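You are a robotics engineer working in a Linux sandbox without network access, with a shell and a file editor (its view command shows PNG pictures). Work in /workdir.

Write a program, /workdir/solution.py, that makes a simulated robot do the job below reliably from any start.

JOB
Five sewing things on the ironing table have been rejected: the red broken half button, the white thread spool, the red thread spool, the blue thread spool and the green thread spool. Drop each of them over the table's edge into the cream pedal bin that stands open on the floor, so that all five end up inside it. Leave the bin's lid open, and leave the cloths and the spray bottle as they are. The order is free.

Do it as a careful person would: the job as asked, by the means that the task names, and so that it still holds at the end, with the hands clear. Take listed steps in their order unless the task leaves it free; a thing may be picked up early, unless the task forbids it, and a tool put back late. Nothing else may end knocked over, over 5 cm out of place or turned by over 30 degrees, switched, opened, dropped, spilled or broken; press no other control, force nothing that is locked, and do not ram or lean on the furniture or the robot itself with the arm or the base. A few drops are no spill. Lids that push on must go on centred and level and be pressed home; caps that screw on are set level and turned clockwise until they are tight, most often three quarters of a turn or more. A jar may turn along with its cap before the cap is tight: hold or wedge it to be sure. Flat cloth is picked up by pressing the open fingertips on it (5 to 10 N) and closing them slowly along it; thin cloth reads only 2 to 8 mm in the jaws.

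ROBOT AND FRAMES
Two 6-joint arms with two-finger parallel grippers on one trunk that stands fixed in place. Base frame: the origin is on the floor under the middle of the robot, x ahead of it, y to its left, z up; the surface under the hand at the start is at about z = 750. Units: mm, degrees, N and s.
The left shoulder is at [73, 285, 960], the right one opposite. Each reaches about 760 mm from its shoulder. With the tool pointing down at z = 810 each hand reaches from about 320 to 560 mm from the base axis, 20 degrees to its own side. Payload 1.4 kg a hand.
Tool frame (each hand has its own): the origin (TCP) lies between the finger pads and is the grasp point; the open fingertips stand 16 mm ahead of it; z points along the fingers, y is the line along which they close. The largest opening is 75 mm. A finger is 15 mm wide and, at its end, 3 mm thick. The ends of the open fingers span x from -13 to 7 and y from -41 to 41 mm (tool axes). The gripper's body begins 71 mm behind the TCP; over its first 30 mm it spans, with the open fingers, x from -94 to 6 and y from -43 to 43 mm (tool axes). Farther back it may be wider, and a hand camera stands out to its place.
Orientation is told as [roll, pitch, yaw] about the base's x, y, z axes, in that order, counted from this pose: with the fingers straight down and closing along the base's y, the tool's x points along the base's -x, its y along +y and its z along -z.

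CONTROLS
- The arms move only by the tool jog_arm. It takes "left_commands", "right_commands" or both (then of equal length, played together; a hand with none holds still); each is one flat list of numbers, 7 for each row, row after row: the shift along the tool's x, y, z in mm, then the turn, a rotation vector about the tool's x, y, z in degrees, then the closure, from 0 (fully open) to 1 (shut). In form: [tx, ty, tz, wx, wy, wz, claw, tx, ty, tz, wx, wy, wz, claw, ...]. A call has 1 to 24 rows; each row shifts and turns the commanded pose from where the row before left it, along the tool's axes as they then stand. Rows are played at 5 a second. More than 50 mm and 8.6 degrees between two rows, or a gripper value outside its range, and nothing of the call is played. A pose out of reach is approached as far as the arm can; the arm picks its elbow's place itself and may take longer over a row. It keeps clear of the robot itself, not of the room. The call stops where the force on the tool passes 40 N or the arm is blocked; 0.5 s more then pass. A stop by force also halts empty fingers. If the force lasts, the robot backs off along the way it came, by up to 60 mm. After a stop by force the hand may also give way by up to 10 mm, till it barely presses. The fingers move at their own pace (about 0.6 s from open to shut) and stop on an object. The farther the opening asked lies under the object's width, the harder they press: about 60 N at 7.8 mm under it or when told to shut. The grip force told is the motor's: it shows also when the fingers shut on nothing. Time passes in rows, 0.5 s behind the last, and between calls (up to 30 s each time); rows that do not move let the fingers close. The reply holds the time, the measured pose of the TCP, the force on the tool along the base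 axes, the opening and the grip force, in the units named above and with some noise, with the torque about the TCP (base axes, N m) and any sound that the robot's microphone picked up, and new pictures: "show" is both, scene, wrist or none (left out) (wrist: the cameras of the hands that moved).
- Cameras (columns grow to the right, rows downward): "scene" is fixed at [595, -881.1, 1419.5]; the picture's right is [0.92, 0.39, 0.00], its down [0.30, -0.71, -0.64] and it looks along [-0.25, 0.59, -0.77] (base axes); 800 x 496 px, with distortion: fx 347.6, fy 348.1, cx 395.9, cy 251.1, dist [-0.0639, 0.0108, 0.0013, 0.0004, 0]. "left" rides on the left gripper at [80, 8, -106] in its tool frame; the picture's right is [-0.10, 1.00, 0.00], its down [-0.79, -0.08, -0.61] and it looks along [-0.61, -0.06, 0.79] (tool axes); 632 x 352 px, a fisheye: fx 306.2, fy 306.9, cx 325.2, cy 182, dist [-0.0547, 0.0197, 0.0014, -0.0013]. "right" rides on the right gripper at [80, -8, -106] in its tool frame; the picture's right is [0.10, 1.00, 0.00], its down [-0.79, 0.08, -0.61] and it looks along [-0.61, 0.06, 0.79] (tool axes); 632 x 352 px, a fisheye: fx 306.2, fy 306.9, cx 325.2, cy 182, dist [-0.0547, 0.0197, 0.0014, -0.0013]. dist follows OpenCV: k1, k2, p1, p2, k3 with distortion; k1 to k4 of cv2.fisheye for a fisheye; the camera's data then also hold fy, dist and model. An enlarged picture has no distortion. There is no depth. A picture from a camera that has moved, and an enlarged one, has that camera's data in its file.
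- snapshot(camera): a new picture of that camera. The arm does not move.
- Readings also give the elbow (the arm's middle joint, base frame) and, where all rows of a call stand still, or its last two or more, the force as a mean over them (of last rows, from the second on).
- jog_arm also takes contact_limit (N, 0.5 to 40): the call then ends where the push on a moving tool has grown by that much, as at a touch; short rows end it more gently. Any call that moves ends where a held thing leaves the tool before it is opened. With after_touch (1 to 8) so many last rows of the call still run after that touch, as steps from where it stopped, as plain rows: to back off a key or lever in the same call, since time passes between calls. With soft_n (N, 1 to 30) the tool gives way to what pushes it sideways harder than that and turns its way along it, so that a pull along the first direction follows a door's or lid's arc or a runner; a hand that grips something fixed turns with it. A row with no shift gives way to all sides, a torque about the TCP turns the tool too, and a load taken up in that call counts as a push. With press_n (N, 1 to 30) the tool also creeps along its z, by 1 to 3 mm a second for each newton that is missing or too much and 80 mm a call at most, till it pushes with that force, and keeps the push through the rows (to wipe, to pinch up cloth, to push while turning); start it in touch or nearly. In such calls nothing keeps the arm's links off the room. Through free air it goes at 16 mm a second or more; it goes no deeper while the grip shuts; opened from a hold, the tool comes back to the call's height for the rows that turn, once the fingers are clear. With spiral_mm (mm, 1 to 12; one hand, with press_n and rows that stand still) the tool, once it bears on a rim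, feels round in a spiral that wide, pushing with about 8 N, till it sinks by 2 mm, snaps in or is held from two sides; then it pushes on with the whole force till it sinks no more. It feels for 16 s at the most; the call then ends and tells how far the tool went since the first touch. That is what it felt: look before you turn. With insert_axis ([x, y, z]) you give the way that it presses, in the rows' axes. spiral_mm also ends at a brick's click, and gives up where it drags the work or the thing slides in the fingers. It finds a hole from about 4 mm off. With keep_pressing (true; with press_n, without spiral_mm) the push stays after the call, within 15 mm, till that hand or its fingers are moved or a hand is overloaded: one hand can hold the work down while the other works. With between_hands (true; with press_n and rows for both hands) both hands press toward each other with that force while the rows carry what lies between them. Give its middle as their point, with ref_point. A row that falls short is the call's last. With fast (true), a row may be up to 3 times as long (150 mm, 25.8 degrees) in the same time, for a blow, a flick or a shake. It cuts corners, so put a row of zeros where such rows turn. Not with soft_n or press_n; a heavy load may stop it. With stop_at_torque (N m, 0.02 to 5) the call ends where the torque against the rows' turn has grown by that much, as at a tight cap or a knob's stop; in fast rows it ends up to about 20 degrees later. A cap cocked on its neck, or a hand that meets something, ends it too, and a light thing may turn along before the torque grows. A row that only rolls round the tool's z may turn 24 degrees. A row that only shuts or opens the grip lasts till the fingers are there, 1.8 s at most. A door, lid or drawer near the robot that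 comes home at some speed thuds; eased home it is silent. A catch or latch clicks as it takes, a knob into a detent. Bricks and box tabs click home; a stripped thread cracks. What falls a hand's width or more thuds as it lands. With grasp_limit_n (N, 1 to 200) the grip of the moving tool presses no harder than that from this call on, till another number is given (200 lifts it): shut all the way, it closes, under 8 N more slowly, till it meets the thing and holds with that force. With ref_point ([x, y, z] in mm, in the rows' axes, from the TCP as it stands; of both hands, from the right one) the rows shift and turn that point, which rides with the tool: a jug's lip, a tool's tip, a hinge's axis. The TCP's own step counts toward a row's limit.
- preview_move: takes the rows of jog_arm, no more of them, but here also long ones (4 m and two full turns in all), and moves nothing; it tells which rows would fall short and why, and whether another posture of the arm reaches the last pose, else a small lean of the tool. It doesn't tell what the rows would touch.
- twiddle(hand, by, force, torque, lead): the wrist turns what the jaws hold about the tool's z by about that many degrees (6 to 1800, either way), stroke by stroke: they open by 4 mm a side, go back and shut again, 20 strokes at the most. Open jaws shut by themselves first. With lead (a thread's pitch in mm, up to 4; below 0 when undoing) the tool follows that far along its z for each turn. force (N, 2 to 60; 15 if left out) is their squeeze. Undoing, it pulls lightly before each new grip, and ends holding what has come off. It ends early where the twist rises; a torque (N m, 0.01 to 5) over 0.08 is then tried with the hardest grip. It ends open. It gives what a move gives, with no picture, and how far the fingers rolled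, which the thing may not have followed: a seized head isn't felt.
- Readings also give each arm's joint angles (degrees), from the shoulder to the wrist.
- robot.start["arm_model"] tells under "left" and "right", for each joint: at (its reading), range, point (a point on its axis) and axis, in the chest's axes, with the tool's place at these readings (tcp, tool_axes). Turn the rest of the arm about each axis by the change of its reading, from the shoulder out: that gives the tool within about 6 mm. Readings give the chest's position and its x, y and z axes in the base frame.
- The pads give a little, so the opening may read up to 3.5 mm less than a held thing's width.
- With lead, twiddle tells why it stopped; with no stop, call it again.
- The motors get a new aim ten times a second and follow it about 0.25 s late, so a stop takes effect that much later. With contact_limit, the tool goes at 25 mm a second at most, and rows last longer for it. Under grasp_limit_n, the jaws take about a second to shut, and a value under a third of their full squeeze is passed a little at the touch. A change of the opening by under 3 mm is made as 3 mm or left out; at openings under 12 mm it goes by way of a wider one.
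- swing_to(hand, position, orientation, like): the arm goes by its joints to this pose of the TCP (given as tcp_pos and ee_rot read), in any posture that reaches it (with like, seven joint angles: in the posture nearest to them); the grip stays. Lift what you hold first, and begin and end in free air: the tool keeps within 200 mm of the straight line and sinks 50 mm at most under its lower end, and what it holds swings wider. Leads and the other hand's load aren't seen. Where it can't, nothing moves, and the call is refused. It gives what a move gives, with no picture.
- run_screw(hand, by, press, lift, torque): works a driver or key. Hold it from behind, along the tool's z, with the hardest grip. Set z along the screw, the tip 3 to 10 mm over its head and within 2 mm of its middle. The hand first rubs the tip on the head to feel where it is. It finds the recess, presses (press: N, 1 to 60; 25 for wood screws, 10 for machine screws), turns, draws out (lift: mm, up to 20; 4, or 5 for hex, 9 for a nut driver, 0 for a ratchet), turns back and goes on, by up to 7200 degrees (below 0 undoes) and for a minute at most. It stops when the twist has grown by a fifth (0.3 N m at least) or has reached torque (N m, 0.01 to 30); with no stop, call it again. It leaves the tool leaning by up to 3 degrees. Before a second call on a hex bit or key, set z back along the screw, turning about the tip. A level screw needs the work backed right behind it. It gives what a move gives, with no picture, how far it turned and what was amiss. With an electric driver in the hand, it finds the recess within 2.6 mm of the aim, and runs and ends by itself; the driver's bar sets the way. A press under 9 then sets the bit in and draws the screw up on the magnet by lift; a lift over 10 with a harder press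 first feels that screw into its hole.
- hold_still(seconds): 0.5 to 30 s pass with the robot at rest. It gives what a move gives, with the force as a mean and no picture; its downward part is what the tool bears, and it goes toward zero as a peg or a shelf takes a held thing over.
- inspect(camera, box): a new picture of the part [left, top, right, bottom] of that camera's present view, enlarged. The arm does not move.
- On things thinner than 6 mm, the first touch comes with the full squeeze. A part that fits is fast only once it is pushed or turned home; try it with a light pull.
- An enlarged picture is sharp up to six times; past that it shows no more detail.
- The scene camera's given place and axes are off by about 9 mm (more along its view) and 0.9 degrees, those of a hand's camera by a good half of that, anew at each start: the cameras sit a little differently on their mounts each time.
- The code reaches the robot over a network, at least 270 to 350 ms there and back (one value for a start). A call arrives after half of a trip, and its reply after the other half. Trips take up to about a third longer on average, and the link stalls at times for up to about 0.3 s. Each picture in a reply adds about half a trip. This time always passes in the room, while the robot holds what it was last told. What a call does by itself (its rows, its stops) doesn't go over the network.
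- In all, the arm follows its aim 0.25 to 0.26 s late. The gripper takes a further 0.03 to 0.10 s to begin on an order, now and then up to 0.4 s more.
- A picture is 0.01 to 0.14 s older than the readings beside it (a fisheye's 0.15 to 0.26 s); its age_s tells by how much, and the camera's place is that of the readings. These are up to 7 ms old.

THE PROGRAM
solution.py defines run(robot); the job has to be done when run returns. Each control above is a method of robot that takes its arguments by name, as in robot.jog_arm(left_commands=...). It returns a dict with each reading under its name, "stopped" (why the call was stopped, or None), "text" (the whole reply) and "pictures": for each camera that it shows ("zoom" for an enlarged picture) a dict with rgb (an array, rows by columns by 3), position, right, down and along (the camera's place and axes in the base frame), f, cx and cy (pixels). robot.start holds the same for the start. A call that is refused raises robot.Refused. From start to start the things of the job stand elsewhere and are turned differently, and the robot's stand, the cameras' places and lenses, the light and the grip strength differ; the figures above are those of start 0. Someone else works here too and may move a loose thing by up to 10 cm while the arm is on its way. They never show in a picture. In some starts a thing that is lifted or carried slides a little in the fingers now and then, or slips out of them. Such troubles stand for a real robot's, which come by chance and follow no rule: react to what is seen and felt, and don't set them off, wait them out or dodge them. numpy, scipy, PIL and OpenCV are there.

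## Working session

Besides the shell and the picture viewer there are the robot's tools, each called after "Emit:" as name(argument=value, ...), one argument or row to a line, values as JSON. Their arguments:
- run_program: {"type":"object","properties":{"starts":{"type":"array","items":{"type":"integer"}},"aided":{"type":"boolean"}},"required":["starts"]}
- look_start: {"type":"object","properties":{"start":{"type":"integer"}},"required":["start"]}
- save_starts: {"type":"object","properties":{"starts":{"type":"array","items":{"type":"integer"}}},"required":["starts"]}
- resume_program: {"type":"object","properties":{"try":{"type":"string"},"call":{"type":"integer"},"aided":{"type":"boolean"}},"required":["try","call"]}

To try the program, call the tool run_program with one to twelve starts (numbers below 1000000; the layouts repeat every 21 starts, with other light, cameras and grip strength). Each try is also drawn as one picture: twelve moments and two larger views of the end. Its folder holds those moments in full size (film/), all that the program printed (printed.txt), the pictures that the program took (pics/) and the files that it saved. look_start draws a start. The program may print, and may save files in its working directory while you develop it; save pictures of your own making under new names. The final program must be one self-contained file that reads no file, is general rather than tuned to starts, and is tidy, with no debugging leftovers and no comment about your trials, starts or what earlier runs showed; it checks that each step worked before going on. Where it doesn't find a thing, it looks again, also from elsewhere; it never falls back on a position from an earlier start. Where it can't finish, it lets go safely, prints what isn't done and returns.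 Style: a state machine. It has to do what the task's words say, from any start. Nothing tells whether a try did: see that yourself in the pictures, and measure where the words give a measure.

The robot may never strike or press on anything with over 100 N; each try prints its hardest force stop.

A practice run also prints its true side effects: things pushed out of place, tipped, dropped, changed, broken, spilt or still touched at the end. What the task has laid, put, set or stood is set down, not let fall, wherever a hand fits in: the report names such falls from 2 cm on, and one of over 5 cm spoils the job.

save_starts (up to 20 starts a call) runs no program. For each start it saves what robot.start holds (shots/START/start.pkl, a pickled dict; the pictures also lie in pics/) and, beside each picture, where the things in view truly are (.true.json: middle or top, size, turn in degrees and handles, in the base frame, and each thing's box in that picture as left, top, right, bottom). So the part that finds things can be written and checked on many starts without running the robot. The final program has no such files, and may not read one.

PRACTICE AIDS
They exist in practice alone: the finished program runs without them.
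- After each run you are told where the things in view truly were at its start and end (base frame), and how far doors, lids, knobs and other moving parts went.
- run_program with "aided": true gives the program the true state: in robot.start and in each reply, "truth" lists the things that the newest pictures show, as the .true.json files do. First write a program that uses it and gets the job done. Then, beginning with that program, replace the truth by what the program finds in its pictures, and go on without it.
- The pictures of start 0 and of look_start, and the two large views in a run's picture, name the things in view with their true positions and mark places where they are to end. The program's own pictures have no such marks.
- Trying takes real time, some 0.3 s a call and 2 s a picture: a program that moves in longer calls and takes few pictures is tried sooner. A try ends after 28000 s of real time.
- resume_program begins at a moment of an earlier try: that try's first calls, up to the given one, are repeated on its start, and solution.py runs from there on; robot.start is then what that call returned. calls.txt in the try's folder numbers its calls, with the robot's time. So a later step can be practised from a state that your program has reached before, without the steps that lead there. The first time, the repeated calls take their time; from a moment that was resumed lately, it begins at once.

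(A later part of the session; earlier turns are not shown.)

```bash
cd /workdir; cat src/60_job.py
```

```text
# ---------------------------------------------------------------- the job

SPOOL_NAMES = {colour: f"{colour} thread spool" for colour in ("white", "red", "blue", "green")}
BUTTON_NAME = "red half button"
ARM_REACH = 710.0                 # level distance from the shoulder within which a thing can be taken
BY_BOTTLE = 220.0                 # distance within which a thing counts as standing by the bottle
OVER_THE_MOUTH = BIN_RADIUS - 45  # distance from the rim's middle within which a thing may be dropped
LOOKOUTS = [lookout(*angles) for angles in ((-45, -55), (-20, 15), (15, 15), (45, 50))]
MORE_LOOKOUTS = [lookout(*angles) for angles in ((30, 0), (10, 60), (-10, -35), (-35, -10), (-65, -40))]
TABLE_SPOTS = [np.r_[(SHOULDER + radius * heading(swing))[:2], TABLE_Z] for radius, swing in (
    (260, -15), (280, 15), (330, 50), (470, 60), (480, 35), (460, 10), (580, 20), (580, 50))]


@dataclass
class Bin:
    """What is known of the bin: as seen from the pose `view_pose`, which is above it."""
    rim: np.ndarray
    view_pose: np.ndarray = None
    hinge: float = 0.0
    table: Post = None


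@dataclass
class Try:
    """Where a thing was seen from above, and the yaw with which the hand then went for it."""
    place: np.ndarray
    yaw: float = None


class Job:
    """The state machine. Each state is a method that gives the next one, or None at the end."""

    MOST_SETBACKS, MOST_TRIES = 20, 5

    def __init__(self, robot):
        self.robot, self.hand = robot, Hand(robot, "right")
        self.to_do = [*SPOOL_NAMES.values(), BUTTON_NAME]
        self.bin = self.bottle_seen = None
        self.bottle, self.neighbours = None, []      # obstacles, as they lie relative to the target
        self.target = self.name = self.grasp = None  # the thing in work, and the pose that takes it
        self.pinch = None                            # the Grip that it is taken with
        self.holding = self.caught_edge = False
        self.tries = []                              # the tries at things that are still on the table
        self.way_out = []                            # the poses that lead back to free air
        self.setbacks = 0

    def run(self):
        state = self.make_room
        while state:
            try:
                state = state()
            except (Setback, self.robot.Refused) as setback:
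                print(f"{state.__name__}: {setback}")
                self.setbacks += 1
                state = self.recover if self.setbacks < self.MOST_SETBACKS + 3 else None
        if self.to_do:
            print("Not done. These are not known to be in the bin: " + ", ".join(self.to_do))
        else:
            print("All five things are in the bin.")

    # States

    def make_room(self):
        """Take the left hand aside, and the right one up over all that stands on the table."""
        left = Hand(self.robot, "left")
        _, y, z = left.pose[:3]
        left.follow([[285, max(y, 150), z, 0, 0, 0], [290, max(y, 300), 990, 0, 0, 20], LEFT_PARK])
        self.hand.follow([shifted(self.hand.pose, max(1005 - self.hand.pose[2], 0) * UP)])
        return self.survey

    def survey(self):
        """Look round from above: learn where the camera sits, and find the bin and the bottle."""
        views = [self.look_from(pose) for pose in LOOKOUTS[::-1]]
        if not self.hand.mount.any():
            self.hand.mount = find_mount(views)
            views = [View(view.picture, view.pose, view.opening, self.hand.mount) for view in views]
        rim = bottle = None
        darkness = share = 0.0
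        for count, view in enumerate(chain(views, map(self.look_from, MORE_LOOKOUTS[::-1])), 1):
            rim, darkness = max((rim, darkness), find_rim(view), key=itemgetter(1))
            bottle, share = max((bottle, share), find_bottle(view), key=itemgetter(1))
            if count >= len(views) and darkness > 0.6 and share > 0.4:
                self.bin, self.bottle_seen = Bin(rim.place), bottle
                self.look_at_bottle()
                return self.inspect_bin
        raise Setback("the bin or the spray bottle is not to be seen")

    def inspect_bin(self):
        """From above the bin, find its rim, the side its lid stands on, and the table's edge beside it."""
        rim, votes, edges = self.bin.rim, 0, []
        self.bin.view_pose = None
        for turn in (-145, -90, -120, -60):
            pose = plan_bin_view(rim, bearing(self.bottle - rim) + turn, self.obstacles())
            view = self.look_from(pose)
            rim = self.sight_rim(view)
            votes = votes + hinge_votes(view, rim)
            edges.append(find_table_edge(view, rim, self.bottle))
            table, score = max(edges, key=itemgetter(1))
            if len(edges) > 1 and score > 0.22:
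                self.bin = Bin(rim, pose, HINGES[votes.argmax()], table)
                return self.lower if self.holding else self.search
        raise Setback("the table's edge is not to be seen")

    def search(self):
        """Find the next thing: a spool if there is one, else the button."""
        self.hand.opening = FULL_OPENING
        for for_button in sorted({name == BUTTON_NAME for name in self.to_do}):
            for view in self.views_of_table():
                spools = find_spools(view)
                things = [thing for thing in (self.find_buttons(view) if for_button else spools)
                          if len(self.tries_at(thing)) < self.MOST_TRIES]
                if things:
                    thing = max(things, key=lambda thing: level_distance(thing.place, self.bottle)
                                - 150 * len(self.tries_at(thing)))
                    self.target = thing.levelled()
                    self.neighbours = [spool for spool in spools if spool is not thing]
                    return self.approach
        return self.finish

    def approach(self):
        """Come closer in stages, with a new look and a new plan at each.

        By the bottle, a large shift is only put down to the readings' error once a second look from
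        above has shown that the thing was not moved.
        """
        avoid = [tried.yaw for tried in self.tries_at(self.target) if tried.yaw is not None]
        least_leeway = 60 if self.tries_at(self.target, within=8) else 30
        leeway = np.clip(level_distance(self.target.place, self.bottle) - BY_BOTTLE, least_leeway, 100)
        self.tries.append(Try(self.target.place))
        angles = None
        for back, most_shift in zip(HOVERS, (leeway, 20)):
            angles, self.pinch = plan_grasp(self.target, self.obstacles(), avoid, angles)
            self.hand.opening = self.pinch.opening
            hover = backed_off(grasp_poses(self.target, angles[None])[0], back)
            self.go_to(hover, self.obstacles() + self.target_posts())
            self.tries[-1].yaw = angles[2]
            self.resight(self.hand.look(), most_shift)
        self.grasp = grasp_poses(self.target, angles[None])[0]
        self.way_out = [backed_off(self.grasp, HOVERS[-1])]
        return self.straddle_button if self.target.shape is BUTTON else self.straddle_spool

    def straddle_spool(self):
        """Bring the open fingers round the spool, until the camera shows it right between them."""
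        for _ in range(4):
            self.hand.settle(self.grasp)
            self.measure()
            miss = (self.grasp - self.hand.pose)[:3] @ tool_axes(self.grasp)
            if np.abs(miss).max() < 4:
                return self.grip
        raise Setback(f"the fingers could not be lined up with the {self.name}")

    def straddle_button(self):
        """Set the open fingertips lightly on the table, until the camera shows the button between them.

        They come down closer together if one of them has caught on something, such as the table's edge.
        """
        hand = self.hand
        across_diameter = abs(heading(self.grasp[5] - self.target.turn)[0])
        hand.opening = 27 + across_diameter * (3.5 if self.caught_edge else 9)
        hand.come_down_by((self.grasp - hand.pose)[:3] + 12 * UP)
        free_lag = hand.pose[2] - hand.aim[2]
        self.measure()
        shift = (self.grasp - hand.pose)[:3] - FINGERTIP_PRESS * UP
        for _ in range(5):
            hand.come_down_by(shift)
            self.measure()
            press, miss = hand.pose[2] - hand.aim[2] - free_lag, (self.grasp - hand.pose)[:3]
            level_miss = heading(self.grasp[5] + np.array([0, 90])) @ miss
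            if press > FINGERTIP_PRESS / 2 and np.abs(level_miss).max() < 3:
                return self.grip
            shift = np.r_[0.8 * miss[:2], press - FINGERTIP_PRESS]
        raise Setback(f"the fingers could not be lined up with the {self.name}")

    def grip(self):
        """Shut the fingers, gently at first, then lift, and check the hold at each step."""
        for force in (GENTLE_GRIP, self.pinch.force):
            if self.hand.shut(force) < self.pinch.narrowest:
                raise Setback(f"the fingers missed the {self.name}")
        if self.hand.width > self.pinch.widest:
            self.caught_edge = self.target.shape is BUTTON
            raise Setback(f"the fingers caught more than the {self.name}")
        self.holding = True
        self.way_out = lift_poses(self.grasp)
        self.withdraw()
        self.check_hold()
        return self.carry

    def carry(self):
        """Take the thing over the bin, and see that the bin still stands where it stood."""
        rim = self.sight_rim(self.look_from(self.bin.view_pose))
        self.check_hold()
        moved = level_distance(rim, self.bin.rim) > 30
        self.bin.rim = rim
        return self.inspect_bin if moved else self.lower

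    def lower(self):
        """Go down between the table and the lid in stages, with a new look at the rim at each."""
        rim, angles = self.bin.rim, None
        for stage in range(len(SHAFT_HEIGHTS)):
            if stage:
                sighting = fit(self.hand.look(), RIM, rim, 30)
                rim = sighting.place if sighting.score > 0.2 else rim
            posts = bottle_posts(self.bottle_seen) + [self.bin.table, lid_post(rim, self.bin.hinge)]
            space = Space(posts, self.pinch.opening, BIN_HEIGHT + 30)
            poses, faults = plan_shaft(rim, space, angles)
            if faults[stage] > 0:
                break
            path = self.plan_route(poses[stage], space)
            self.way_out = [*path[-2::-1], *self.way_out]
            self.hand.follow(path[1:])
            angles = poses[stage, 3:]
        if level_distance(self.hand.pose, rim) > OVER_THE_MOUTH:
            raise Setback("the hand is not over the bin's mouth")
        self.check_hold()
        return self.release

    def release(self):
        """Let the thing drop. If it isn't heard to land, shut the fingers to see that they are empty."""
        self.hand.heard_thud = False
        self.hand.set_opening(self.pinch.opening)
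        self.hand.wait(1.0)
        if not self.hand.heard_thud and self.hand.shut(GENTLE_GRIP) > 2:
            raise Setback(f"the {self.name} is still in the fingers")
        self.holding = False
        self.tick_off()
        self.withdraw()
        return self.search

    def recover(self):
        """After a setback: get back into free air, and go on from what the hand holds.

        A thing that slipped out is looked for on the table, unless it can only have fallen into the bin.
        """
        if self.holding and self.hand.shut(self.pinch.force) < 2:
            self.holding = False
            if self.hand.pose[2] < TABLE_Z and level_distance(self.hand.pose, self.bin.rim) < OVER_THE_MOUTH:
                self.tick_off()
        if self.pinch and not self.holding:
            self.hand.set_opening(self.pinch.opening)
        self.withdraw()
        if self.setbacks >= self.MOST_SETBACKS:
            return self.put_back if self.holding else self.finish
        if self.bin is None or self.bin.view_pose is None:
            return self.survey
        return self.carry if self.holding else self.search

    def put_back(self):
        """Set the thing down where it was taken, as it can't be brought to the bin."""
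        low, high = lift_poses(self.grasp)
        self.go_to(high, self.obstacles())
        self.hand.follow([low, self.grasp], Hand.SLOW_PACE)
        self.hand.set_opening(self.pinch.opening)
        self.holding, self.way_out = False, [high]
        self.withdraw()
        return self.finish

    def finish(self):
        """Leave the hand high up, clear of everything."""
        self.go_to(LOOKOUTS[0], self.obstacles())

    # Moving

    def obstacles(self):
        bottle = [] if self.bottle is None else bottle_posts(self.bottle)
        return bottle + [spool_post(spool) for spool in self.neighbours]

    def target_posts(self):
        return [] if self.target.shape is BUTTON else [spool_post(self.target)]

    def plan_route(self, goal, space):
        self.hand.catch_up()
        path = space.route(self.hand.aim, goal)
        if path is None:
            raise Setback("no clear way")
        return path

    def go_to(self, goal, posts):
        opening = self.hand.width if self.holding else self.hand.opening
        floor = TABLE_Z + (18 if self.holding else 30)
        self.hand.follow(self.plan_route(goal, Space(posts, opening, floor, self.holding))[1:])

    def withdraw(self):
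        """Go back up the way out, from the height that the hand is at."""
        if self.way_out:
            height = self.hand.pose[2]
            path = [pose for pose in self.way_out[:-1] if pose[2] > height] + self.way_out[-1:]
            self.hand.follow(path, Hand.PACE if height < TABLE_Z - 20 else Hand.SLOW_PACE)
            self.way_out = []

    # Looking

    def look_from(self, pose):
        self.go_to(pose, self.obstacles())
        return self.hand.look()

    def look_at_bottle(self):
        """A view with the bottle between the fingers; its place is taken anew from it."""
        swing = bearing(self.bottle_seen - SHOULDER)
        view = self.look_from(lookout(swing, swing))
        place, share = find_bottle(view)
        if share > 0.5:
            self.bottle_seen = place
        self.bottle, self.neighbours = self.bottle_seen, []
        return view

    def views_of_table(self):
        """Views from one place after another: first from high up, then from close by."""
        yield self.look_at_bottle()
        for pose in LOOKOUTS[2:] + MORE_LOOKOUTS[:-1] + LOOKOUTS[:1]:
            yield self.look_from(pose)
        for spot in TABLE_SPOTS:
            pose = plan_viewpoint(spot, self.obstacles())
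            if pose is not None:
                yield self.look_from(pose)

    def find_buttons(self, view, around=SHOULDER, reach=ARM_REACH):
        """The button's sighting in a list, which is empty if no likely spot turns out to be it."""
        for guess in button_guesses(view, around, reach):
            sighting = fit(self.hand.zoom(view, guess), BUTTON, guess, 6)
            if sighting.score > 0.5:
                return [sighting]
        return []

    def sight_rim(self, view):
        rim, darkness = find_rim(view)
        if darkness < 0.4 or rim.score < 0.2:
            self.bin.view_pose = None
            raise Setback("the bin's rim is not to be seen")
        return rim.place

    def resight(self, view, most_shift):
        """Find the target again. The readings' error varies with the pose, so all else shifts with it."""
        if self.target.shape is BUTTON:
            spools, self.name = find_spools(view), BUTTON_NAME
            found = self.find_buttons(view, self.target.place, most_shift + 10)
        else:
            spools = found = find_spools(view, [fit(view, self.target.shape, self.target.place, 18)])
        seen = min(found, key=lambda thing: level_distance(thing.place, self.target.place), default=None)
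        if seen is None or level_distance(seen.place, self.target.place) > most_shift:
            raise Setback("the thing is not where it was seen")
        shift = seen.place - self.target.place
        spools = [spool for spool in spools if level_distance(spool.place, seen.place) > 25]
        remembered = [replace(spool, place=spool.place + shift) for spool in self.neighbours]
        self.neighbours = spools + [old for old in remembered
                                    if all(level_distance(old.place, new.place) > 30 for new in spools)]
        if level_distance(self.target.place, self.bottle) < BY_BOTTLE:
            self.bottle = self.bottle + shift
        self.target = seen
        if seen.shape is not BUTTON:
            names = [SPOOL_NAMES[colour] for colour in thread_colours(view, seen)]
            self.name = next(name for name in names if name in self.to_do)

    def measure(self):
        """Take the target's place anew from close by, and the grasp with it."""
        view = self.hand.look()
        if self.target.shape is BUTTON:
            view = self.hand.zoom(view, self.target.place)
        sighting = fit(view, self.target.shape, self.target.place, 8)
        if sighting.score < 0.3:
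            raise Setback(f"the {self.name} is not between the fingers")
        self.target = sighting
        self.grasp = grasp_poses(sighting, self.grasp[None, 3:])[0]

    # Keeping count

    def check_hold(self):
        if self.hand.width < 2:
            raise Setback(f"the {self.name} has slipped out")

    def tries_at(self, thing, within=40):
        return [tried for tried in self.tries if level_distance(tried.place, thing.place) < within]

    def tick_off(self):
        print(f"The {self.name} is in the bin.")
        self.to_do.remove(self.name)
        self.tries = [tried for tried in self.tries if level_distance(tried.place, self.tries[-1].place) > 40]


def run(robot):
    Job(robot).run()
```

```bash
cd /workdir; cat src/36_find.py src/40_hand.py src/50_moves.py
```

```text
# ---------------------------------------------------------------- finding the things

TABLE_AREA = np.arange(120, 740, 1.5), np.arange(-600, 360, 1.5)


def plan_points(xs, ys, z):
    """Points of a level plane, laid out as a picture with columns along x and rows along y."""
    return np.dstack([*np.meshgrid(xs, ys), np.full((len(ys), len(xs)), z)])


def table_plan(view, z):
    """The picture as if seen from above, at one height: points, colours, and what is seen well."""
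    points = plan_points(*TABLE_AREA, z)
    colours, seen = view.plan(points)
    return points, colours, seen & (level_distance(points, view.place) < 70 + 2 * (view.place[2] - z))


def peaks(points, response, least, count):
    tops = (response > least) & (response == cv2.dilate(response, np.ones((13, 13))))
    return points[tops][np.argsort(-response[tops])[:count]]


def edge_guesses(view, shape):
    """The places on the table where edges best suggest a spool, as it looks from above."""
    points, colours, seen = table_plan(view, shape.z)
    field = edge_field(colours, 0.6) * cv2.erode(np.float32(seen), np.ones((3, 3)))[..., None]
    step, half = points[0, 1, 0] - points[0, 0, 0], 20

    def match(spots, directions, weights):
        stencil = np.zeros((2 * half + 1, 2 * half + 1), np.complex64)
        columns, rows = (half + spots[:, :2] / step).round().astype(int).T
        np.add.at(stencil, (rows, columns), weights * (directions @ [1, 1j, 0]) ** 2 / weights.sum())
        return sum(cv2.filter2D(field[..., k], -1, smoothed(part, shape.step / 3))
                   for k, part in enumerate((stencil.real, stencil.imag)))

    response = np.zeros(seen.shape, np.float32)
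    for turn in shape.turns:
        frame = Rotation.from_euler("z", turn, degrees=True).as_matrix()
        outline = shape.outline(np.zeros(3), frame, np.array([1, 1, 1e4]))
        spots, directions, parts = in_four_parts(outline, 0, frame) if shape is LYING_SPOOL else outline
        worst_part = np.min([match(spots, directions, weights) for weights in np.atleast_2d(parts)], axis=0)
        response = np.maximum(response, worst_part)
    return peaks(points, response * seen, 0.07, 10)


def shows_spool(view, spool):
    """Whether a fit is a spool: lying, with all its sides there; standing, with a hole in a bright flange.

    The hole is not asked for where the flange is seen almost edge-on.
    """
    if spool.shape is LYING_SPOOL:
        parts = in_four_parts(lying_outline(spool.place, spool.frame, view.place), spool.place, spool.frame)
        return spool.score > 0.42 and view.agreement(parts, 1).min() > 0.25
    if abs(unit(view.place - spool.place) @ spool.frame[:, 2]) < 0.36:
        return spool.score > 0.35
    face = view.plan(arc(spool.place, *spool.frame.T[:2], 8.5, 12)[0])[0]
    hole = view.plan(spool.place[None])[0]
    return spool.score > 0.3 and np.percentile(face.min(-1), 20) > 1.25 * (hole.max() + 1)


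def spool_middle(spool):
    """The middle of a sighted spool, and its axis."""
    if spool.shape is LYING_SPOOL:
        return spool.place, spool.frame[:, 0]
    return spool.place - spool.frame[:, 2] * SPOOL_HEIGHT / 2, spool.frame[:, 2]


def find_spools(view, fits=()):
    """The spools in view, standing or lying. Of fits that cover each other, the best one counts."""
    fits = [*fits] + [fit(view, shape, guess, 2 * shape.step)
                      for shape in (STANDING_SPOOL, LYING_SPOOL) for guess in edge_guesses(view, shape)]
    spools = []
    for spool in sorted(fits, key=lambda spool: -spool.score):
        ray = unit(spool_middle(spool)[0] - view.place)
        gaps = [np.linalg.norm(np.cross(spool_middle(other)[0] - view.place, ray)) for other in spools]
        least_gap = 40 if spool.shape is LYING_SPOOL else 22
        if min(gaps, default=np.inf) > least_gap and shows_spool(view, spool):
            spools.append(spool)
    return spools


def thread_colours(view, spool):
    """The colours' names, from the one that the spool's thread is most like to the least."""
    middle, axis = spool_middle(spool)
    middle = middle - 4 * axis * np.sign((view.place - middle) @ axis)
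    aside = unit(np.cross(axis, view.place - middle))
    colours, _ = view.plan(arc(middle, np.cross(aside, axis), aside, THREAD_RADIUS, 9, 80)[0])
    red, green, blue = np.log(np.median(colours, axis=0) + 5)
    likeness = {"white": 0.2, "red": red - max(green, blue) - 0.3, "green": green - max(red, blue) + 0.1,
                "blue": blue - max(red, green) + 0.1}
    return sorted(likeness, key=likeness.get, reverse=True)


def redness(colours):
    red, green, blue = np.moveaxis(colours, -1, 0)
    return np.maximum(red - green - np.abs(green - blue), 0)


def button_guesses(view, around, reach):
    """Spots of the button's size, within reach of a place, that stand out as lighter or redder."""
    points, colours, seen = table_plan(view, BUTTON.z)
    colours = smoothed(colours, 0.7)
    cues = np.dstack([colours[..., 0], 2 * redness(colours)])
    small, large = (cv2.morphologyEx(cues, cv2.MORPH_OPEN, cv2.getStructuringElement(cv2.MORPH_ELLIPSE, size))
                    for size in ((5, 5), (15, 15)))
    spots = np.minimum(np.maximum(small - large, 0).sum(-1), 30 + 3 * redness(colours))
    near = level_distance(points, around) < reach
    return peaks(points, (smoothed(spots, 2.5) - smoothed(spots, 8)) * seen * near, 3, 4)


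def find_mount(views):
    """How far the hand camera sits from its told place, in the tool frame, judged by the fingers."""
    def cost(trials, share):
        total = 0
        for view in views:
            points, directions, weights = finger_outline(view.opening)
            outline = view.from_tool(points - trials[:, None]), directions @ tool_axes(view.pose).T, weights
            total = total + view.agreement(outline, 3 * share, on_gripper=True)
        return -total

    shifts = np.arange(-16, 17, 2)
    return breed(cost, grid(shifts, shifts, shifts), [2, 2, 2])[0]


def find_bottle(view):
    """The place where a green body best lies under an orange collar, and the share of it that fits."""
    layers = [(5, 16), (30, 20), (55, 20), (80, 20), (105, 16), (130, 12), (147, 8)] + [(158, 8)] * 3
    votes = 0
    for height, radius in layers:
        points = plan_points(TABLE_AREA[0][::2], TABLE_AREA[1][::2], TABLE_Z + height)
        colours, seen = view.plan(points)
        red, green, blue = np.moveaxis(colours, -1, 0)
        if height < 150:
            matches = green > 1.2 * np.maximum(red, blue) + 3
        else:
            matches = (red > 1.35 * green) & (green > 1.7 * blue + 5)
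        votes = votes + smoothed(np.float32(np.where(seen, matches, 0.15)), radius / 3) / len(layers)
    return points.reshape(-1, 3)[votes.argmax()], votes.max()


def find_rim(view):
    """The open bin's rim, round a dark disc. Its score is how dark the disc is against the floor."""
    points = plan_points(np.arange(-100, 900, 6), np.arange(-1000, 300, 6), BIN_HEIGHT)
    colours, seen = view.plan(points)
    dark = np.float32(np.where(seen, colours.max(-1) < 42, 0.3))
    radii = 6 * np.hypot(*np.mgrid[-28:29, -28:29])
    inside, around = np.float32(radii < 110), np.float32((radii > 138) & (radii < 165))
    response = cv2.filter2D(dark, -1, inside / inside.sum() - around / around.sum())
    return fit(view, RIM, points.reshape(-1, 3)[response.argmax()], 24), response.max()


HINGES = np.arange(0, 360, 4)


def hinge_votes(view, rim):
    """How well the open lid fits the picture, for each of HINGES."""
    leans = np.arange(-4.5, 5, 1.5)
    trials = grid([0], [0], [0], leans, leans, HINGES)
    outline = open_bin_outline(rim + trials[:, :3], tool_axes(trials) @ FINGERS_DOWN, view.place)
    scores = view.agreement(outline, 1) - 0.008 * ((trials[:, 3:5] / 4) ** 2).sum(-1)
    return scores.reshape(-1, len(HINGES)).max(0)


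def find_table_edge(view, rim, bottle):
    """The table, behind the straight edge between the bin and the bottle, and that edge's score."""
    foot = np.r_[rim[:2], TABLE_Z]

    def cost(trials, share):
        inward, along = heading(trials[:, 0]), heading(trials[:, 0] + 90)
        middle = foot + trials[:, 1:] * inward
        unlikely = (np.abs(((bottle - middle) * inward).sum(-1) - 65) > 60) | (trials[:, 1] < 20)
        edge = joined(line(middle - 170 * along, middle + 170 * along, 60))
        return 0.3 * unlikely - view.agreement(edge, 3 * share)

    starts = grid(bearing(bottle - foot) + np.arange(-70, 71, 1.5), np.arange(20, 320, 2))
    (inward, distance), least = breed(cost, starts, [1, 2], rounds=10)
    return table_post(foot + distance * heading(inward), inward), -least


# ---------------------------------------------------------------- moving a hand

class Setback(Exception):
    """A step did not work."""


class Hand:
    """One arm and its camera. `aim` is the pose it was last told, `pose` the one it reads."""

    PACE, SLOW_PACE, ROW_TURN, ROWS_A_CALL = 36.0, 14.0, 7.0, 24
    MOST_LAG = np.array([6, 6, 9, 1.2, 1.2, 1.0])
    LOOP_HEIGHT, ZOOM_HALF = 36.0, 55

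    def __init__(self, robot, side):
        self.robot, self.side = robot, side
        self.opening, self.mount, self.heard_thud = FULL_OPENING, np.zeros(3), False
        self.aim = np.zeros(6)
        self._read(robot.start)
        self.aim = self.pose

    def _read(self, reply):
        self.pose = np.r_[reply[self.side + "_tcp_pos"], reply[self.side + "_ee_rot"]]
        self.pose[5] = self.aim[5] + wrap(self.pose[5] - self.aim[5])
        self.width = reply[self.side + "_grip_width"]
        self.heard_thud |= "thud" in str(reply.get("heard"))

    def play(self, poses, **options):
        """Play a row to each pose. Gives the reason if not all of them were played, else None."""
        aims = np.vstack([self.aim, poses])
        axes = tool_axes(aims)
        before = np.swapaxes(axes[:-1], 1, 2)
        rows = np.c_[np.einsum("nij,nj->ni", before, np.diff(aims[:, :3], axis=0)),
                     Rotation.from_matrix(before @ axes[1:]).as_rotvec(degrees=True),
                     np.full(len(poses), 1 - self.opening / FULL_OPENING)]
        reply = self.robot.jog_arm(**{self.side + "_commands": rows.ravel().tolist()}, **options)
        self.aim = aims[-1]
        self._read(reply)
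        trouble = reply["stopped"] or next((key for key in reply if "out of reach" in key), None)
        if trouble:
            self.wait(1.0)
            self.aim = self.pose
        return trouble

    def follow(self, path, pace=PACE):
        """Go along the waypoints, easing in and out; `pace` is in mm a row."""
        corners = np.vstack([self.aim, path])
        steps = np.diff(corners, axis=0)
        lengths = np.maximum(np.linalg.norm(steps[:, :3], axis=1) / pace,
                             np.linalg.norm(steps[:, 3:], axis=1) / self.ROW_TURN)
        marks = np.r_[0, np.cumsum(lengths + 1e-6)]
        calls = int(np.ceil(marks[-1] / (self.ROWS_A_CALL - 3)))
        share = marks[-1] / calls
        count = int(np.ceil(share)) + 2
        speeds = np.minimum(np.minimum(np.arange(1, count + 1), np.arange(count, 0, -1)), 3)
        for call in range(calls):
            at = share * (call + np.cumsum(speeds) / speeds.sum())
            trouble = self.play(np.array([np.interp(at, marks, column) for column in corners.T]).T)
            if trouble:
                raise Setback(f"a move ended early: {trouble}")

    def settle(self, goal):
        """Go to a pose nearby, and push the aim on until the soft joints have about got there."""
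        for _ in range(3):
            self.follow([self.aim + goal - self.pose], self.SLOW_PACE)
            if np.linalg.norm((goal - self.pose)[:3]) < 3:
                break

    def come_down_by(self, shift):
        """Shift the aim by way of a loop from above, so that the joints' friction acts alike each time."""
        aim = shifted(self.aim, shift)
        above = shifted(aim, self.LOOP_HEIGHT * UP)
        rise = shifted(self.aim, max(above[2] - self.aim[2], 0) * UP)
        self.follow([rise, shifted(above, -12 * heading(bearing(aim[:3] - SHOULDER))), above], pace=8)
        self.follow([aim], pace=6)

    def catch_up(self):
        """Keep the aim near the reading: a row that fell a little short is not always reported."""
        self.aim = self.pose + np.clip(self.aim - self.pose, -self.MOST_LAG, self.MOST_LAG)

    def set_opening(self, opening, **options):
        self.opening = opening
        self.play([self.aim], **options)

    def shut(self, force):
        """Shut the fingers with this force, and give their width once they stand still."""
        self.set_opening(0, grasp_limit_n=force)
        for _ in range(8):
            before = self.width
            self.wait(0.5)
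            if before - self.width < 0.5:
                break
        return self.width

    def wait(self, seconds):
        self._read(self.robot.hold_still(seconds=seconds))

    def look(self):
        picture = self.robot.snapshot(camera=self.side)["pictures"][self.side]
        return View(picture, self.pose, self.width, self.mount)

    def zoom(self, view, point):
        """An enlarged picture of what lies round a point in the present view."""
        pixel, half = view.project(point), self.ZOOM_HALF
        middle = np.clip([pixel.real, pixel.imag], half, np.array(view.rgb.shape[1::-1]) - half)
        box = np.r_[middle - half, middle + half].astype(int).tolist()
        picture = self.robot.inspect(camera=self.side, box=box)["pictures"]["zoom"]
        return View(picture, self.pose, self.width, self.mount)


# ---------------------------------------------------------------- choosing poses

HOVERS = (130, 60)                     # distances from a grasp at which the hand stops to look
FINGERTIP_PRESS = 6.0                  # how far the aim lies under the table when the fingertips rest on it
GENTLE_GRIP = 7.0                      # N
SHAFT_HEIGHTS = (650.0, 540.0, 440.0)  # stops on the way down to the bin; the thing drops from the last


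@dataclass(frozen=True)
class Grip:
    """How a kind of thing is taken, and the widths that tell of a sound hold."""
    opening: float
    snug_opening: float
    force: float
    narrowest: float
    widest: float
    floor: float


GRIPS = {STANDING_SPOOL: Grip(56, 46, 30, 20, 31, TABLE_Z + 3),
         LYING_SPOOL: Grip(52, 44, 30, 12, 31, TABLE_Z - 2),
         BUTTON: Grip(36, 32, 20, 10, 22.5, TABLE_Z - 10)}


def lookout(swing, yaw):
    """A pose close to the shoulder, with the fingers higher than anything on the table."""
    return np.r_[(SHOULDER + 210 * heading(swing))[:2], 1015, 0, 0, yaw]


def spool_post(spool):
    if spool.shape is STANDING_SPOOL:
        return Post(spool.place, SPOOL_RADIUS, TABLE_Z, spool.shape.z, 25)
    return Post(spool.place, 18, TABLE_Z, TABLE_Z + 2 * SPOOL_RADIUS, 25, 8, spool.turn)


def angle_trials(place, rolls, pitches):
    """Rows of roll, pitch and yaw to begin a search with, for a pose near `place`."""
    return grid(rolls, pitches, bearing(place - SHOULDER) + np.arange(-110, 111, 10))


def awkwardness(place, angles):
    roll, pitch, yaw = angles.T
    return (roll / 12) ** 2 + (pitch / 30) ** 2 + np.abs(yaw - bearing(place - SHOULDER)) / 200


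def grasp_poses(thing, angles):
    """The poses that have the thing between the pads, one for each row of roll, pitch and yaw."""
    poses = np.c_[np.tile(thing.place, (len(angles), 1)), angles]
    if thing.shape is not BUTTON:
        return shifted(poses, (-13 if thing.shape is STANDING_SPOOL else 9) * UP)
    across = np.abs(np.sin(np.radians(angles[:, 2:] - thing.turn)))
    middle = (1 + 3 * across) * heading(thing.turn) - BUTTON_HEIGHT * UP
    lowest_part = np.clip(0.5 - angles[:, 1:2] / 4, -4, 4)
    axes = tool_axes(poses)
    return shifted(poses, middle - lowest_part * axes[..., 0] - TIP_AHEAD * axes[..., 2])


def lift_poses(grasp):
    return [shifted(grasp, 12 * UP), shifted(backed_off(grasp, 50), 12 * UP)]


def plan_grasp(thing, posts, avoid, near=None):
    """Roll, pitch and yaw for taking a thing, with the way in clear and the view free, and the grip.

    They keep off the yaws in `avoid`, and close to the angles `near` of an earlier plan. The button
    is best taken across its full diameter, as its round side can wedge it out of the other grip.
    Where it is cramped, the fingers are opened less.
    """
    def stages(trials):
        poses = grasp_poses(thing, trials)
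        return np.stack([backed_off(poses, back) for back in (0, 30, *HOVERS)] + lift_poses(poses), 1)

    def dislike(trials):
        roll, pitch, yaw = trials.T
        rating = awkwardness(thing.place, trials) + (np.minimum(pitch + 32, 0) / 7) ** 2
        rating += sum(1.9 * np.exp(-(wrap(yaw - bad, period) / 25) ** 2)
                      for bad in avoid for period in (180, 360))
        if thing.shape is BUTTON:
            rating += (roll / 2) ** 2 + (pitch / 15) ** 2 + (wrap(yaw - thing.turn, 90) / 6) ** 2
            rating += 5 * np.sin(np.radians(yaw - thing.turn)) ** 2
        elif thing.shape is LYING_SPOOL:
            rating += (roll / 5) ** 2 + (wrap(yaw - thing.turn, 180) / 10) ** 2
        if near is not None:
            rating += (((trials - near) / 15) ** 2).sum(-1)
        poses = stages(trials)[:, 2:4]
        eyes = poses[..., :3] + tool_axes(poses) @ CAMERA_IN_TOOL
        sight = np.linspace(thing.place - 10 * UP, eyes, 12)[:9]
        return rating + sum(np.maximum(1 - post.distance(sight).min((0, 2)) / 15, 0) for post in posts)

    thing, grip = thing.levelled(), GRIPS[thing.shape]
    starts = angle_trials(thing.place, [-20, 0, 20], np.arange(-45, 31, 7.5)) if near is None else near[None]
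    for opening in (grip.opening, grip.snug_opening):
        space = Space(posts, opening, grip.floor)
        poses, faults = space.choose(stages, dislike, starts, [5, 5, 8])
        if space.judge(poses)[1].max() < 0.4:
            break
    if faults.max() > 5:
        raise Setback("no room for the hand")
    return poses[0, 3:], replace(grip, opening=opening)


def plan_viewpoint(place, posts):
    """A pose from which a place on the table is seen from close by; None if there is none."""
    def stages(trials):
        return backed_off(np.c_[np.tile(place, (len(trials), 1)), trials], 160)[:, None]

    poses, faults = Space(posts, floor=TABLE_Z + 80).choose(
        stages, lambda trials: awkwardness(place, trials), angle_trials(place, [0], [-30, -15, 0]), [5, 5, 8])
    return poses[0] if faults[0] == 0 else None


def plan_bin_view(rim, yaw, posts):
    """A pose above the bin, with about this yaw, from which the rim is seen beside the fingers."""
    def stages(trials):
        return np.c_[rim[:2] + trials[:, :2], np.full(len(trials), TABLE_Z + 85), trials[:, 2:]][:, None]

    def dislike(trials):
        poses = stages(trials)[:, 0]
        toward = np.einsum("nij,ni->nj", tool_axes(poses), unit(rim - poses[:, :3]))
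        return ((((toward[:, :2] - [-0.26, 0]) / 0.08) ** 2).sum(-1) + ((trials[:, :2] / 60) ** 2).sum(-1)
                + ((trials[:, 4] - yaw) / 15) ** 2)

    starts = grid([-120, -60, 0], [0], [0], [0, 15], yaw + np.arange(-40, 41, 20))
    poses, faults = Space(posts).choose(stages, dislike, starts, [25, 25, 4, 4, 8])
    if faults[0] > 0:
        raise Setback("the bin is out of reach")
    return poses[0]


def plan_shaft(rim, space, near=None):
    """Poses straight above each other that lead down to the bin's mouth, one for each of SHAFT_HEIGHTS."""
    heights = np.r_[SHAFT_HEIGHTS, 730, 595, 490]

    def stages(trials):
        poses = np.c_[rim[:2] + trials[:, :2], np.zeros(len(trials)), trials[:, 2:]]
        return poses[:, None] + heights[:, None] * np.eye(6)[2]

    def dislike(trials):
        rating = (np.hypot(*trials[:, :2].T) / 40) ** 4 + 0.3 * awkwardness(rim, trials[:, 2:])
        return rating if near is None else rating + (((trials[:, 2:] - near) / 20) ** 2).sum(-1)

    angles = angle_trials(rim, [-15, 0, 15], [-40, -25, -10, 5]) if near is None else near[None]
    poses, faults = space.choose(stages, dislike, np.pad(angles, ((0, 0), (2, 0))), [15, 15, 5, 5, 8])
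    return poses[:len(SHAFT_HEIGHTS)], faults[:len(SHAFT_HEIGHTS)]
```

```bash
cd /workdir; cat src/30_view.py src/32_shapes.py src/34_fit.py; cat dev/hooks.py dev/lg.py dev/z19.py dev/ed.py
```

```text
# ---------------------------------------------------------------- pictures

FAINTEST_EDGE = 0.03


def smoothed(image, sigma):
    return cv2.GaussianBlur(image, (0, 0), sigma)


def edge_field(rgb, sigma=1.0):
    """Each edge's direction, as a unit vector of twice its angle, whatever its contrast."""
    smooth = np.log(smoothed(rgb, sigma) + 15)
    along = (cv2.Sobel(smooth, -1, 0, 1) - 1j * cv2.Sobel(smooth, -1, 1, 0)) / 8
    strongest = cv2.dilate((np.abs(along) ** 2).sum(-1), np.ones((5, 5)))
    field = (along ** 2).sum(-1) / (strongest + FAINTEST_EDGE ** 2)
    return np.dstack([field.real, field.imag])


class View:
    """A picture of the hand camera, whole or enlarged. Pixels are complex: column + 1j * row."""

    def __init__(self, picture, pose, opening, mount=(0.0, 0.0, 0.0)):
        self.picture, self.pose, self.opening = picture, pose, opening
        self.rgb = picture["rgb"].astype(np.float32)
        self.axes = np.array([picture["right"], picture["down"], picture["along"]], float).T
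        self.place = picture["position"] + tool_axes(pose) @ mount
        self.focal = picture["f"], picture.get("fy", picture["f"])
        self.middle = complex(picture["cx"], picture["cy"])
        self.fisheye = np.r_[picture["dist"][::-1], 1] if picture.get("model") == "fisheye" else None
        self._edges = {}

    def project(self, points):
        x, y, z = np.moveaxis(((points - self.place) @ self.axes).astype(np.float32), -1, 0)
        if self.fisheye is None:
            scale = 1 / np.maximum(z, 1)
        else:
            aside = np.hypot(x, y) + 1e-6
            angle = np.arctan2(aside, z)
            scale = np.minimum(angle, 1.5)
            scale = scale * np.polyval(self.fisheye.astype(np.float32), scale ** 2) / aside
        return self.middle + scale * (self.focal[0] * x + 1j * self.focal[1] * y)

    def sample(self, image, pixels):
        """The image's values at the pixels; 0 outside of it."""
        flat = np.asarray(pixels, np.complex64).ravel()
        rows = np.resize(flat, (len(flat) // 1000 + 1, 1000))
        values = cv2.remap(image, rows.real, rows.imag, cv2.INTER_LINEAR)
        return values.reshape(-1, *image.shape[2:])[:len(flat)].reshape(pixels.shape + image.shape[2:])

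    def plan(self, points):
        """The colours at these points, and whether they are in sight."""
        pixels = self.project(points)
        return self.sample(self.rgb, pixels), self.sample(self.open_part, pixels) > 0.5

    def from_tool(self, points):
        return self.pose[:3] + points @ tool_axes(self.pose).T

    @cached_property
    def open_part(self):
        """1 where the room is seen, 0 on the gripper and outside of the lens's circle."""
        height, width = self.rgb.shape[:2]
        mask = np.ones((height, width), np.float32)
        if self.fisheye is not None:
            pixels = np.arange(width) + 1j * np.arange(height)[:, None]
            mask *= np.abs(pixels - self.middle) < 1.03 * self.focal[0]
        for side in (1, -1):
            corners = (FINGER_CORNERS + [0, self.opening / 2, 0]) * [1, side, 1]
            pixels = self.project(self.from_tool(corners))
            hull = cv2.convexHull(np.c_[pixels.real, pixels.imag].round().astype(np.int32))
            cv2.fillConvexPoly(mask, hull, 0)
        return cv2.erode(mask, np.ones((5, 5)))

    @cached_property
    def all_edges(self):
        return edge_field(self.rgb)

    def agreement(self, outline, blur, on_gripper=False):
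        """How well the picture's edges run along an outline: about 1 if they all do, 0 by chance."""
        blur = float(2 ** np.round(np.log2(max(blur, 1))))
        if (blur, on_gripper) not in self._edges:
            field = self.all_edges if on_gripper else self.all_edges * self.open_part[..., None]
            self._edges[blur, on_gripper] = smoothed(field, blur) * math.hypot(1, blur)
        points, directions, weights = outline
        pixels = self.project(points)
        steps = (self.project(points + directions) - pixels) ** 2
        field = self.sample(self._edges[blur, on_gripper], pixels)
        along = (field[..., 0] * steps.real + field[..., 1] * steps.imag) / (np.abs(steps) + 1e-6)
        return (along * weights).sum(-1) / weights.sum(-1)


# ---------------------------------------------------------------- outlines of the things
# An outline is (points, directions, weights); leading axes run over the trials of a fit.

def unit(vectors):
    return vectors / (np.linalg.norm(vectors, axis=-1, keepdims=True) + 1e-9)


def joined(*outlines):
    parts = [np.broadcast_arrays(points, directions, np.asarray(weights, float)[..., None])
             for points, directions, weights in outlines]
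    points, directions, weights = (np.concatenate(part, axis=-2) for part in zip(*parts))
    return points, directions, weights[..., 0]


def arc(centre, first, second, radius, count, span=360):
    """Part of a circle in the plane of two unit vectors, with its middle toward the first."""
    cos, sin, _ = heading(span * ((np.arange(count) + 0.5) / count - 0.5)).T[..., None]
    first, second = first[..., None, :], second[..., None, :]
    return centre[..., None, :] + radius * (cos * first + sin * second), cos * second - sin * first, 1


def line(start, end, count):
    step = (end - start)[..., None, :]
    return start[..., None, :] + step * (np.arange(count)[:, None] + 0.5) / count, unit(step), 1


def finger_outline(opening):
    edges = [(edge + [0, opening / 2, 0]) * [1, side, 1]
             for edge in (FINGER_INNER_EDGE, FINGER_OUTER_EDGE) for side in (1, -1)]
    edges += [np.array([inner[0], outer[0]]) for inner, outer in zip(edges[:2], edges[2:])]
    return joined(*[line(a, b, int(np.linalg.norm(b - a) / 2) + 3)
                    for edge in edges for a, b in zip(edge, edge[1:])])


def spool_outline(middle, axis, eye):
    """The flanges, the hole and the thread's sides, as far as they are seen from `eye`."""
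    axis = axis * np.where(((eye - middle) * axis).sum(-1, keepdims=True) < 0, -1, 1)
    aside = unit(np.cross(axis, eye - middle))
    facing = np.cross(aside, axis)
    near, far = middle + axis * SPOOL_HEIGHT / 2, middle - axis * SPOOL_HEIGHT / 2
    thread = axis * THREAD_LENGTH / 2
    points, directions, _ = joined(
        arc(near - FLANGE_THICKNESS * axis, facing, aside, SPOOL_RADIUS, 10, 150),
        arc(middle - thread, facing, aside, THREAD_RADIUS, 14, 160),
        arc(far, facing, aside, SPOOL_RADIUS, 16, 190),
        *[line(middle - thread + side * aside, middle + thread + side * aside, 12)
          for side in (THREAD_RADIUS, -THREAD_RADIUS)])
    rays = points - eye
    reach = ((near - eye) * axis).sum(-1)[..., None] / ((rays * axis[..., None, :]).sum(-1) - 1e-6)
    off_face = np.linalg.norm(eye + rays * reach[..., None] - near[..., None, :], axis=-1)
    return joined((points, directions, np.clip(off_face - SPOOL_RADIUS, 0, 1)),
                  arc(near, facing, aside, SPOOL_RADIUS, 40),
                  arc(near + 0.6 * axis, facing, aside, HOLE_RADIUS, 14))


def standing_outline(top, frame, eye):
    return spool_outline(top - frame[..., 2] * SPOOL_HEIGHT / 2, frame[..., 2], eye)


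def lying_outline(middle, frame, eye):
    """The thread's sides count threefold, so that they weigh as much as the flanges' many edges."""
    points, directions, weights = spool_outline(middle, frame[..., 0], eye)
    lengthwise = np.abs((directions * frame[..., None, :, 0]).sum(-1)) > 0.9
    return points, directions, np.where(lengthwise, 3, 1) * weights


def in_four_parts(outline, middle, frame):
    """A lying spool's outline with four rows of weights: for its two sides and for its two ends."""
    points, directions, weights = outline
    x, y, _ = ((points - middle) @ frame).T
    side = np.abs(directions @ frame[:, 0]) > 0.9
    return points, directions, weights * [side & (y > 0), side & (y < 0), ~side & (x > 0), ~side & (x < 0)]


def button_outline(centre, frame, eye):
    """The top face, and the foot of the round wall as far as that faces `eye`."""
    corners = np.vstack([BUTTON_BREAK, BUTTON_BREAK[-2::-1] * [1, -1, 1]])
    corners = [centre + frame @ corner for corner in corners]
    foot = centre - BUTTON_HEIGHT * frame[..., 2]
    points, directions, _ = arc(foot, frame[..., 0], frame[..., 1], BUTTON_RADIUS, 20, 206)
    facing = (unit(points - foot[..., None, :]) * unit(eye - foot)[..., None, :]).sum(-1)
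    return joined(arc(centre, frame[..., 0], frame[..., 1], BUTTON_RADIUS, 30, 206),
                  (points, directions, np.clip(2 * facing, 0, 1)),
                  *[line(a, b, 3) for a, b in zip(corners, corners[1:])])


def rim_outline(centre, frame, _):
    return joined(arc(centre, frame[..., 0], frame[..., 1], BIN_RADIUS, 60))


def open_bin_outline(centre, frame, eye):
    """The rim, and the lid that stands on its hinge at the frame's x side."""
    out, aside, up = np.moveaxis(frame, -1, 0)
    lid = arc(centre + LID_OUT * out + LID_UP * up, up + np.radians(LID_LEAN) * out, aside,
              LID_RADIUS, 70, 300)
    return joined(rim_outline(centre, frame, eye), lid)


@dataclass(frozen=True)
class Shape:
    """A kind of thing: its outline, the height of its own origin, and how to search for it."""
    outline: callable
    z: float
    step: float
    turns: range


STANDING_SPOOL = Shape(standing_outline, TABLE_Z + SPOOL_HEIGHT, 1.5, range(1))
LYING_SPOOL = Shape(lying_outline, TABLE_Z + SPOOL_RADIUS, 2.0, range(0, 180, 12))
BUTTON = Shape(button_outline, TABLE_Z + BUTTON_HEIGHT, 1.0, range(0, 360, 15))
RIM = Shape(rim_outline, BIN_HEIGHT, 6.0, range(1))


@dataclass
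class Sighting:
    """Where a thing was seen, how it is turned about the upright, and how well its outline fitted."""
    shape: Shape
    place: np.ndarray
    turn: float
    score: float = 0.0
    frame: np.ndarray = None

    def levelled(self):
        """The same, at the height that such a thing has on the table."""
        return replace(self, place=np.r_[self.place[:2], self.shape.z])


def fit(view, shape, guess, reach):
    """Lay the shape's outline on the picture's edges, within `reach` of the guessed place.

    The camera's place and lean are only roughly known, so the depth and the lean are fitted too.
    """
    distance = np.linalg.norm(guess - view.place)
    ray = unit(guess - view.place)
    aside = unit(np.cross(ray, view.axes[:, 1]))
    basis = np.array([aside, np.cross(ray, aside), ray])
    blur = 0.5 * shape.step * view.focal[0] / distance
    doubt = np.array([np.inf, np.inf, 6 + distance / 25, 4, 4, np.inf])

    def placed(trials):
        return guess + trials[..., :3] @ basis, tool_axes(trials) @ FINGERS_DOWN

    def cost(trials, share):
        outline = shape.outline(*placed(trials), view.place)
        return 0.008 * ((trials / doubt) ** 2).sum(-1) - view.agreement(outline, blur * share)

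    shifts = np.arange(-reach, reach + 0.1, shape.step)
    spread = [shape.step / 2, shape.step / 2, doubt[2] / 2, 2, 2, shape.turns.step / 2]
    best, least = breed(cost, grid(shifts, shifts, [-doubt[2], 0, doubt[2]], [0], [0], shape.turns), spread)
    place, frame = placed(best)
    return Sighting(shape, place, best[5], -least, frame)




import pickle, time, traceback
np.set_printoptions(precision=1, suppress=True, linewidth=190)
LOG=[]
def note(*a): LOG.append(' '.join(str(x) for x in a))
class Rec:
    def __init__(s, robot):
        s.r=robot; s.start=robot.start; s.Refused=robot.Refused; s.log=[('start',{},robot.start)]; s.tag=''; s.t=0
    def __getattr__(s, name):
        f=getattr(s.r,name)
        def g(**k):
            r=f(**k); s.log.append((s.tag,dict(k,call=name),r))
            if 'right_tcp_pos' in r:
                s.t=r['time']
                extra={a:b for a,b in r.items() if not a.startswith(('left','right_','chest','right joints')) and a not in('text','time','truth','pictures','stopped')}
                note(f'   #{len(s.log)-1} t={r["time"]}',np.r_[r['right_tcp_pos'],r['right_ee_rot']],'F',r['right_force'],'w',r['right_grip_width'],r['stopped'] or '',extra or '')
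            else: note(f'   #{len(s.log)-1}',name)
            return r
        return g
def _wrap(name):
    f=getattr(Job,name)
    def g(self):
        self.robot.tag=name; note('STATE',name); return f(self)
    g.__name__=name; setattr(Job,name,g)
for _n in 'make_room survey inspect_bin search approach straddle_spool straddle_button grip carry lower release recover put_back finish'.split(): _wrap(_n)
def _spy(name,fmt):
    f=globals()[name]
    def g(*a,**k):
        r=f(*a,**k); note('  >',name,fmt(r,*a)); return r
    globals()[name]=g
_S=lambda s:f'{s.shape.outline.__name__[0]}{s.place} t{s.turn:.0f} s{s.score:.2f}'
_spy('find_spools',lambda r,*a:[_S(s) for s in r]); _spy('find_rim',lambda r,*a:(_S(r[0]),round(float(r[1]),2))); _spy('find_bottle',lambda r,*a:f'{r[0]} {r[1]:.2f}')
_spy('find_mount',lambda r,*a:r); _spy('find_table_edge',lambda r,*a:f'{r[0].place} {r[0].turn:.0f} {r[1]:.2f}'); _spy('plan_grasp',lambda r,*a:f'{r[0]} o{r[1].opening}'); _spy('plan_shaft',lambda r,*a:f'{r[0][0]} {r[1]}')
_spy('hinge_votes',lambda r,*a:f'{HINGES[r.argmax()]} {r.max():.2f}'); _spy('button_guesses',lambda r,*a:str(r).replace('\n',''))
_fit=fit
def fit(view,shape,guess,reach):
    r=_fit(view,shape,guess,reach)
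    if reach>4: note('  > fit',shape.outline.__name__,guess,'->',_S(r))
    return r
_print=print
def print(*a): note('PRINT',*a); ('is in the bin.' in a[0]) or _print(*a)
#EXTRA
def run(robot):
    robot=Rec(robot); job=Job(robot)
    try: job.run()
    except Exception: _print(traceback.format_exc()[-900:])
    finally:
        _print('t',robot.t,'calls',len(robot.log))
        open('log.txt','w').write('\n'.join(LOG)); pickle.dump(robot.log,open('log.pkl','wb'))
import pickle,sys,cv2,numpy as np,glob,os,time,json
sys.path.insert(0,'/workdir/dev')
from mont import mont
np.set_printoptions(precision=1,suppress=True,linewidth=200)
SRC=''.join(open(f).read() for f in sorted(glob.glob('/workdir/src/*.py')))
exec(SRC)
def load(run): return pickle.load(open(f'/workdir/runs/{run}/log.pkl','rb'))
def pics(run,tags=None,mount=(0,0,0)):
    out=[]; pose=None
    for i,(tag,k,r) in enumerate(load(run)):
        if 'right_tcp_pos' in r: pose=np.r_[r['right_tcp_pos'],r['right_ee_rot']]; w=r['right_grip_width']; q=r['right_joint angles']
        for c,p in (r.get('pictures') or {}).items():
            if c in('right','zoom') and (tags is None or tag in tags or f'{tag}:{c}' in tags):
                v=View(p,pose,w,np.array(mount,float)); v.name=f'{run[4:].replace("start","s")} {i} {tag}'; v.truth=r.get('truth'); v.q=q; v.tag=tag; v.cam=c; out.append(v)
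    return out
def bgr(v): return cv2.cvtColor(v.picture['rgb'],cv2.COLOR_RGB2BGR)
def draw(v,pts,im=None,col=(0,255,255),w=None,r=1):
    im=bgr(v) if im is None else im
    px=v.project(pts).ravel(); w=np.ones(len(px)) if w is None else np.broadcast_to(w,pts.shape[:-1]).ravel()
    for p,k in zip(px,w):
        if k>0 and abs(p)<5000: cv2.circle(im,(int(round(p.real)),int(round(p.imag))),r,col,-1)
    return im
def show(P,out,cols,scale,ims=None): mont(ims or [bgr(v) for v in P],'/workdir/view/'+out,cols,scale,[v.name for v in P])
RUNS=[os.path.basename(os.path.dirname(f)) for f in sorted(glob.glob('/workdir/runs/00[5-7]*/log.pkl')) if os.path.getsize(f)>1e7]
from lg import *
B=np.array([349.8,-440.8,908])
def gaps(sp,poses,posts):
    room,arm=solve_arm(poses)
    hand=poses[...,None,:3]+sp.balls[:,:3]@np.swapaxes(tool_axes(poses),-1,-2)
    C=np.concatenate([hand,arm],-2); r=np.r_[sp.balls[:,3],ARM_RADII]
    plat=(np.linalg.norm(np.maximum(np.abs(hand-PLATFORM_MIDDLE)-PLATFORM_HALF,0),axis=-1)-sp.balls[:,3]).min()
    return [int((p.distance(C)-r).min()) for p in posts],int(plat),int(room.min())
for P,Bq in (((276,-393),B),((281.7,-400),(348,-441)),((281.6,-399.6),(345,-435)),((283.5,-403),(354,-450)),((310,-395),(351,-450)),((303,-386),B),((290,-420),B),((320,-380),B),((260,-380),B),((300,-350),B)):
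    q=Sighting(STANDING_SPOOL,np.r_[P,792.],0); posts=bottle_posts(np.r_[Bq[:2],908]); avoid=[]; out=[]
    t0=time.process_time()
    for k in range(4):
        try: a,gr=plan_grasp(q,posts,avoid)
        except Setback: out.append('X'); break
        g=grasp_poses(q,a[None])[0]; avoid.append(a[2])
        b,p,r=gaps(Space([],gr.opening),np.array([backed_off(g,d) for d in(0,30,60,130)]+lift_poses(g)),posts)
        out.append(f'{a.round().astype(int).tolist()} o{gr.opening} b{min(b)} p{p} r{r}'.replace(', ',','))
    print(P,round(level_distance(q.place,np.array(Bq))),' | '.join(out),f'{(time.process_time()-t0)/4:.1f}s')
import glob
def _find(a):
    F=[(p,open(p).read()) for p in sorted(glob.glob('/workdir/src/*.py'))]
    hits=[(p,s) for p,s in F if a in s]
    assert len(hits)==1 and hits[0][1].count(a)==1,(a,[(p,s.count(a)) for p,s in hits]); return hits[0]
def sub(f,*pairs):
    for a,b in zip(pairs[::2],pairs[1::2]):
        p,s=_find(a); open(p,'w').write(s.replace(a,b))
def between(f,a,b,new):
    p,s=_find(a); i=s.index(a); j=s.index(b,i+1) if b else len(s); open(p,'w').write(s[:i]+new+s[j:])
```

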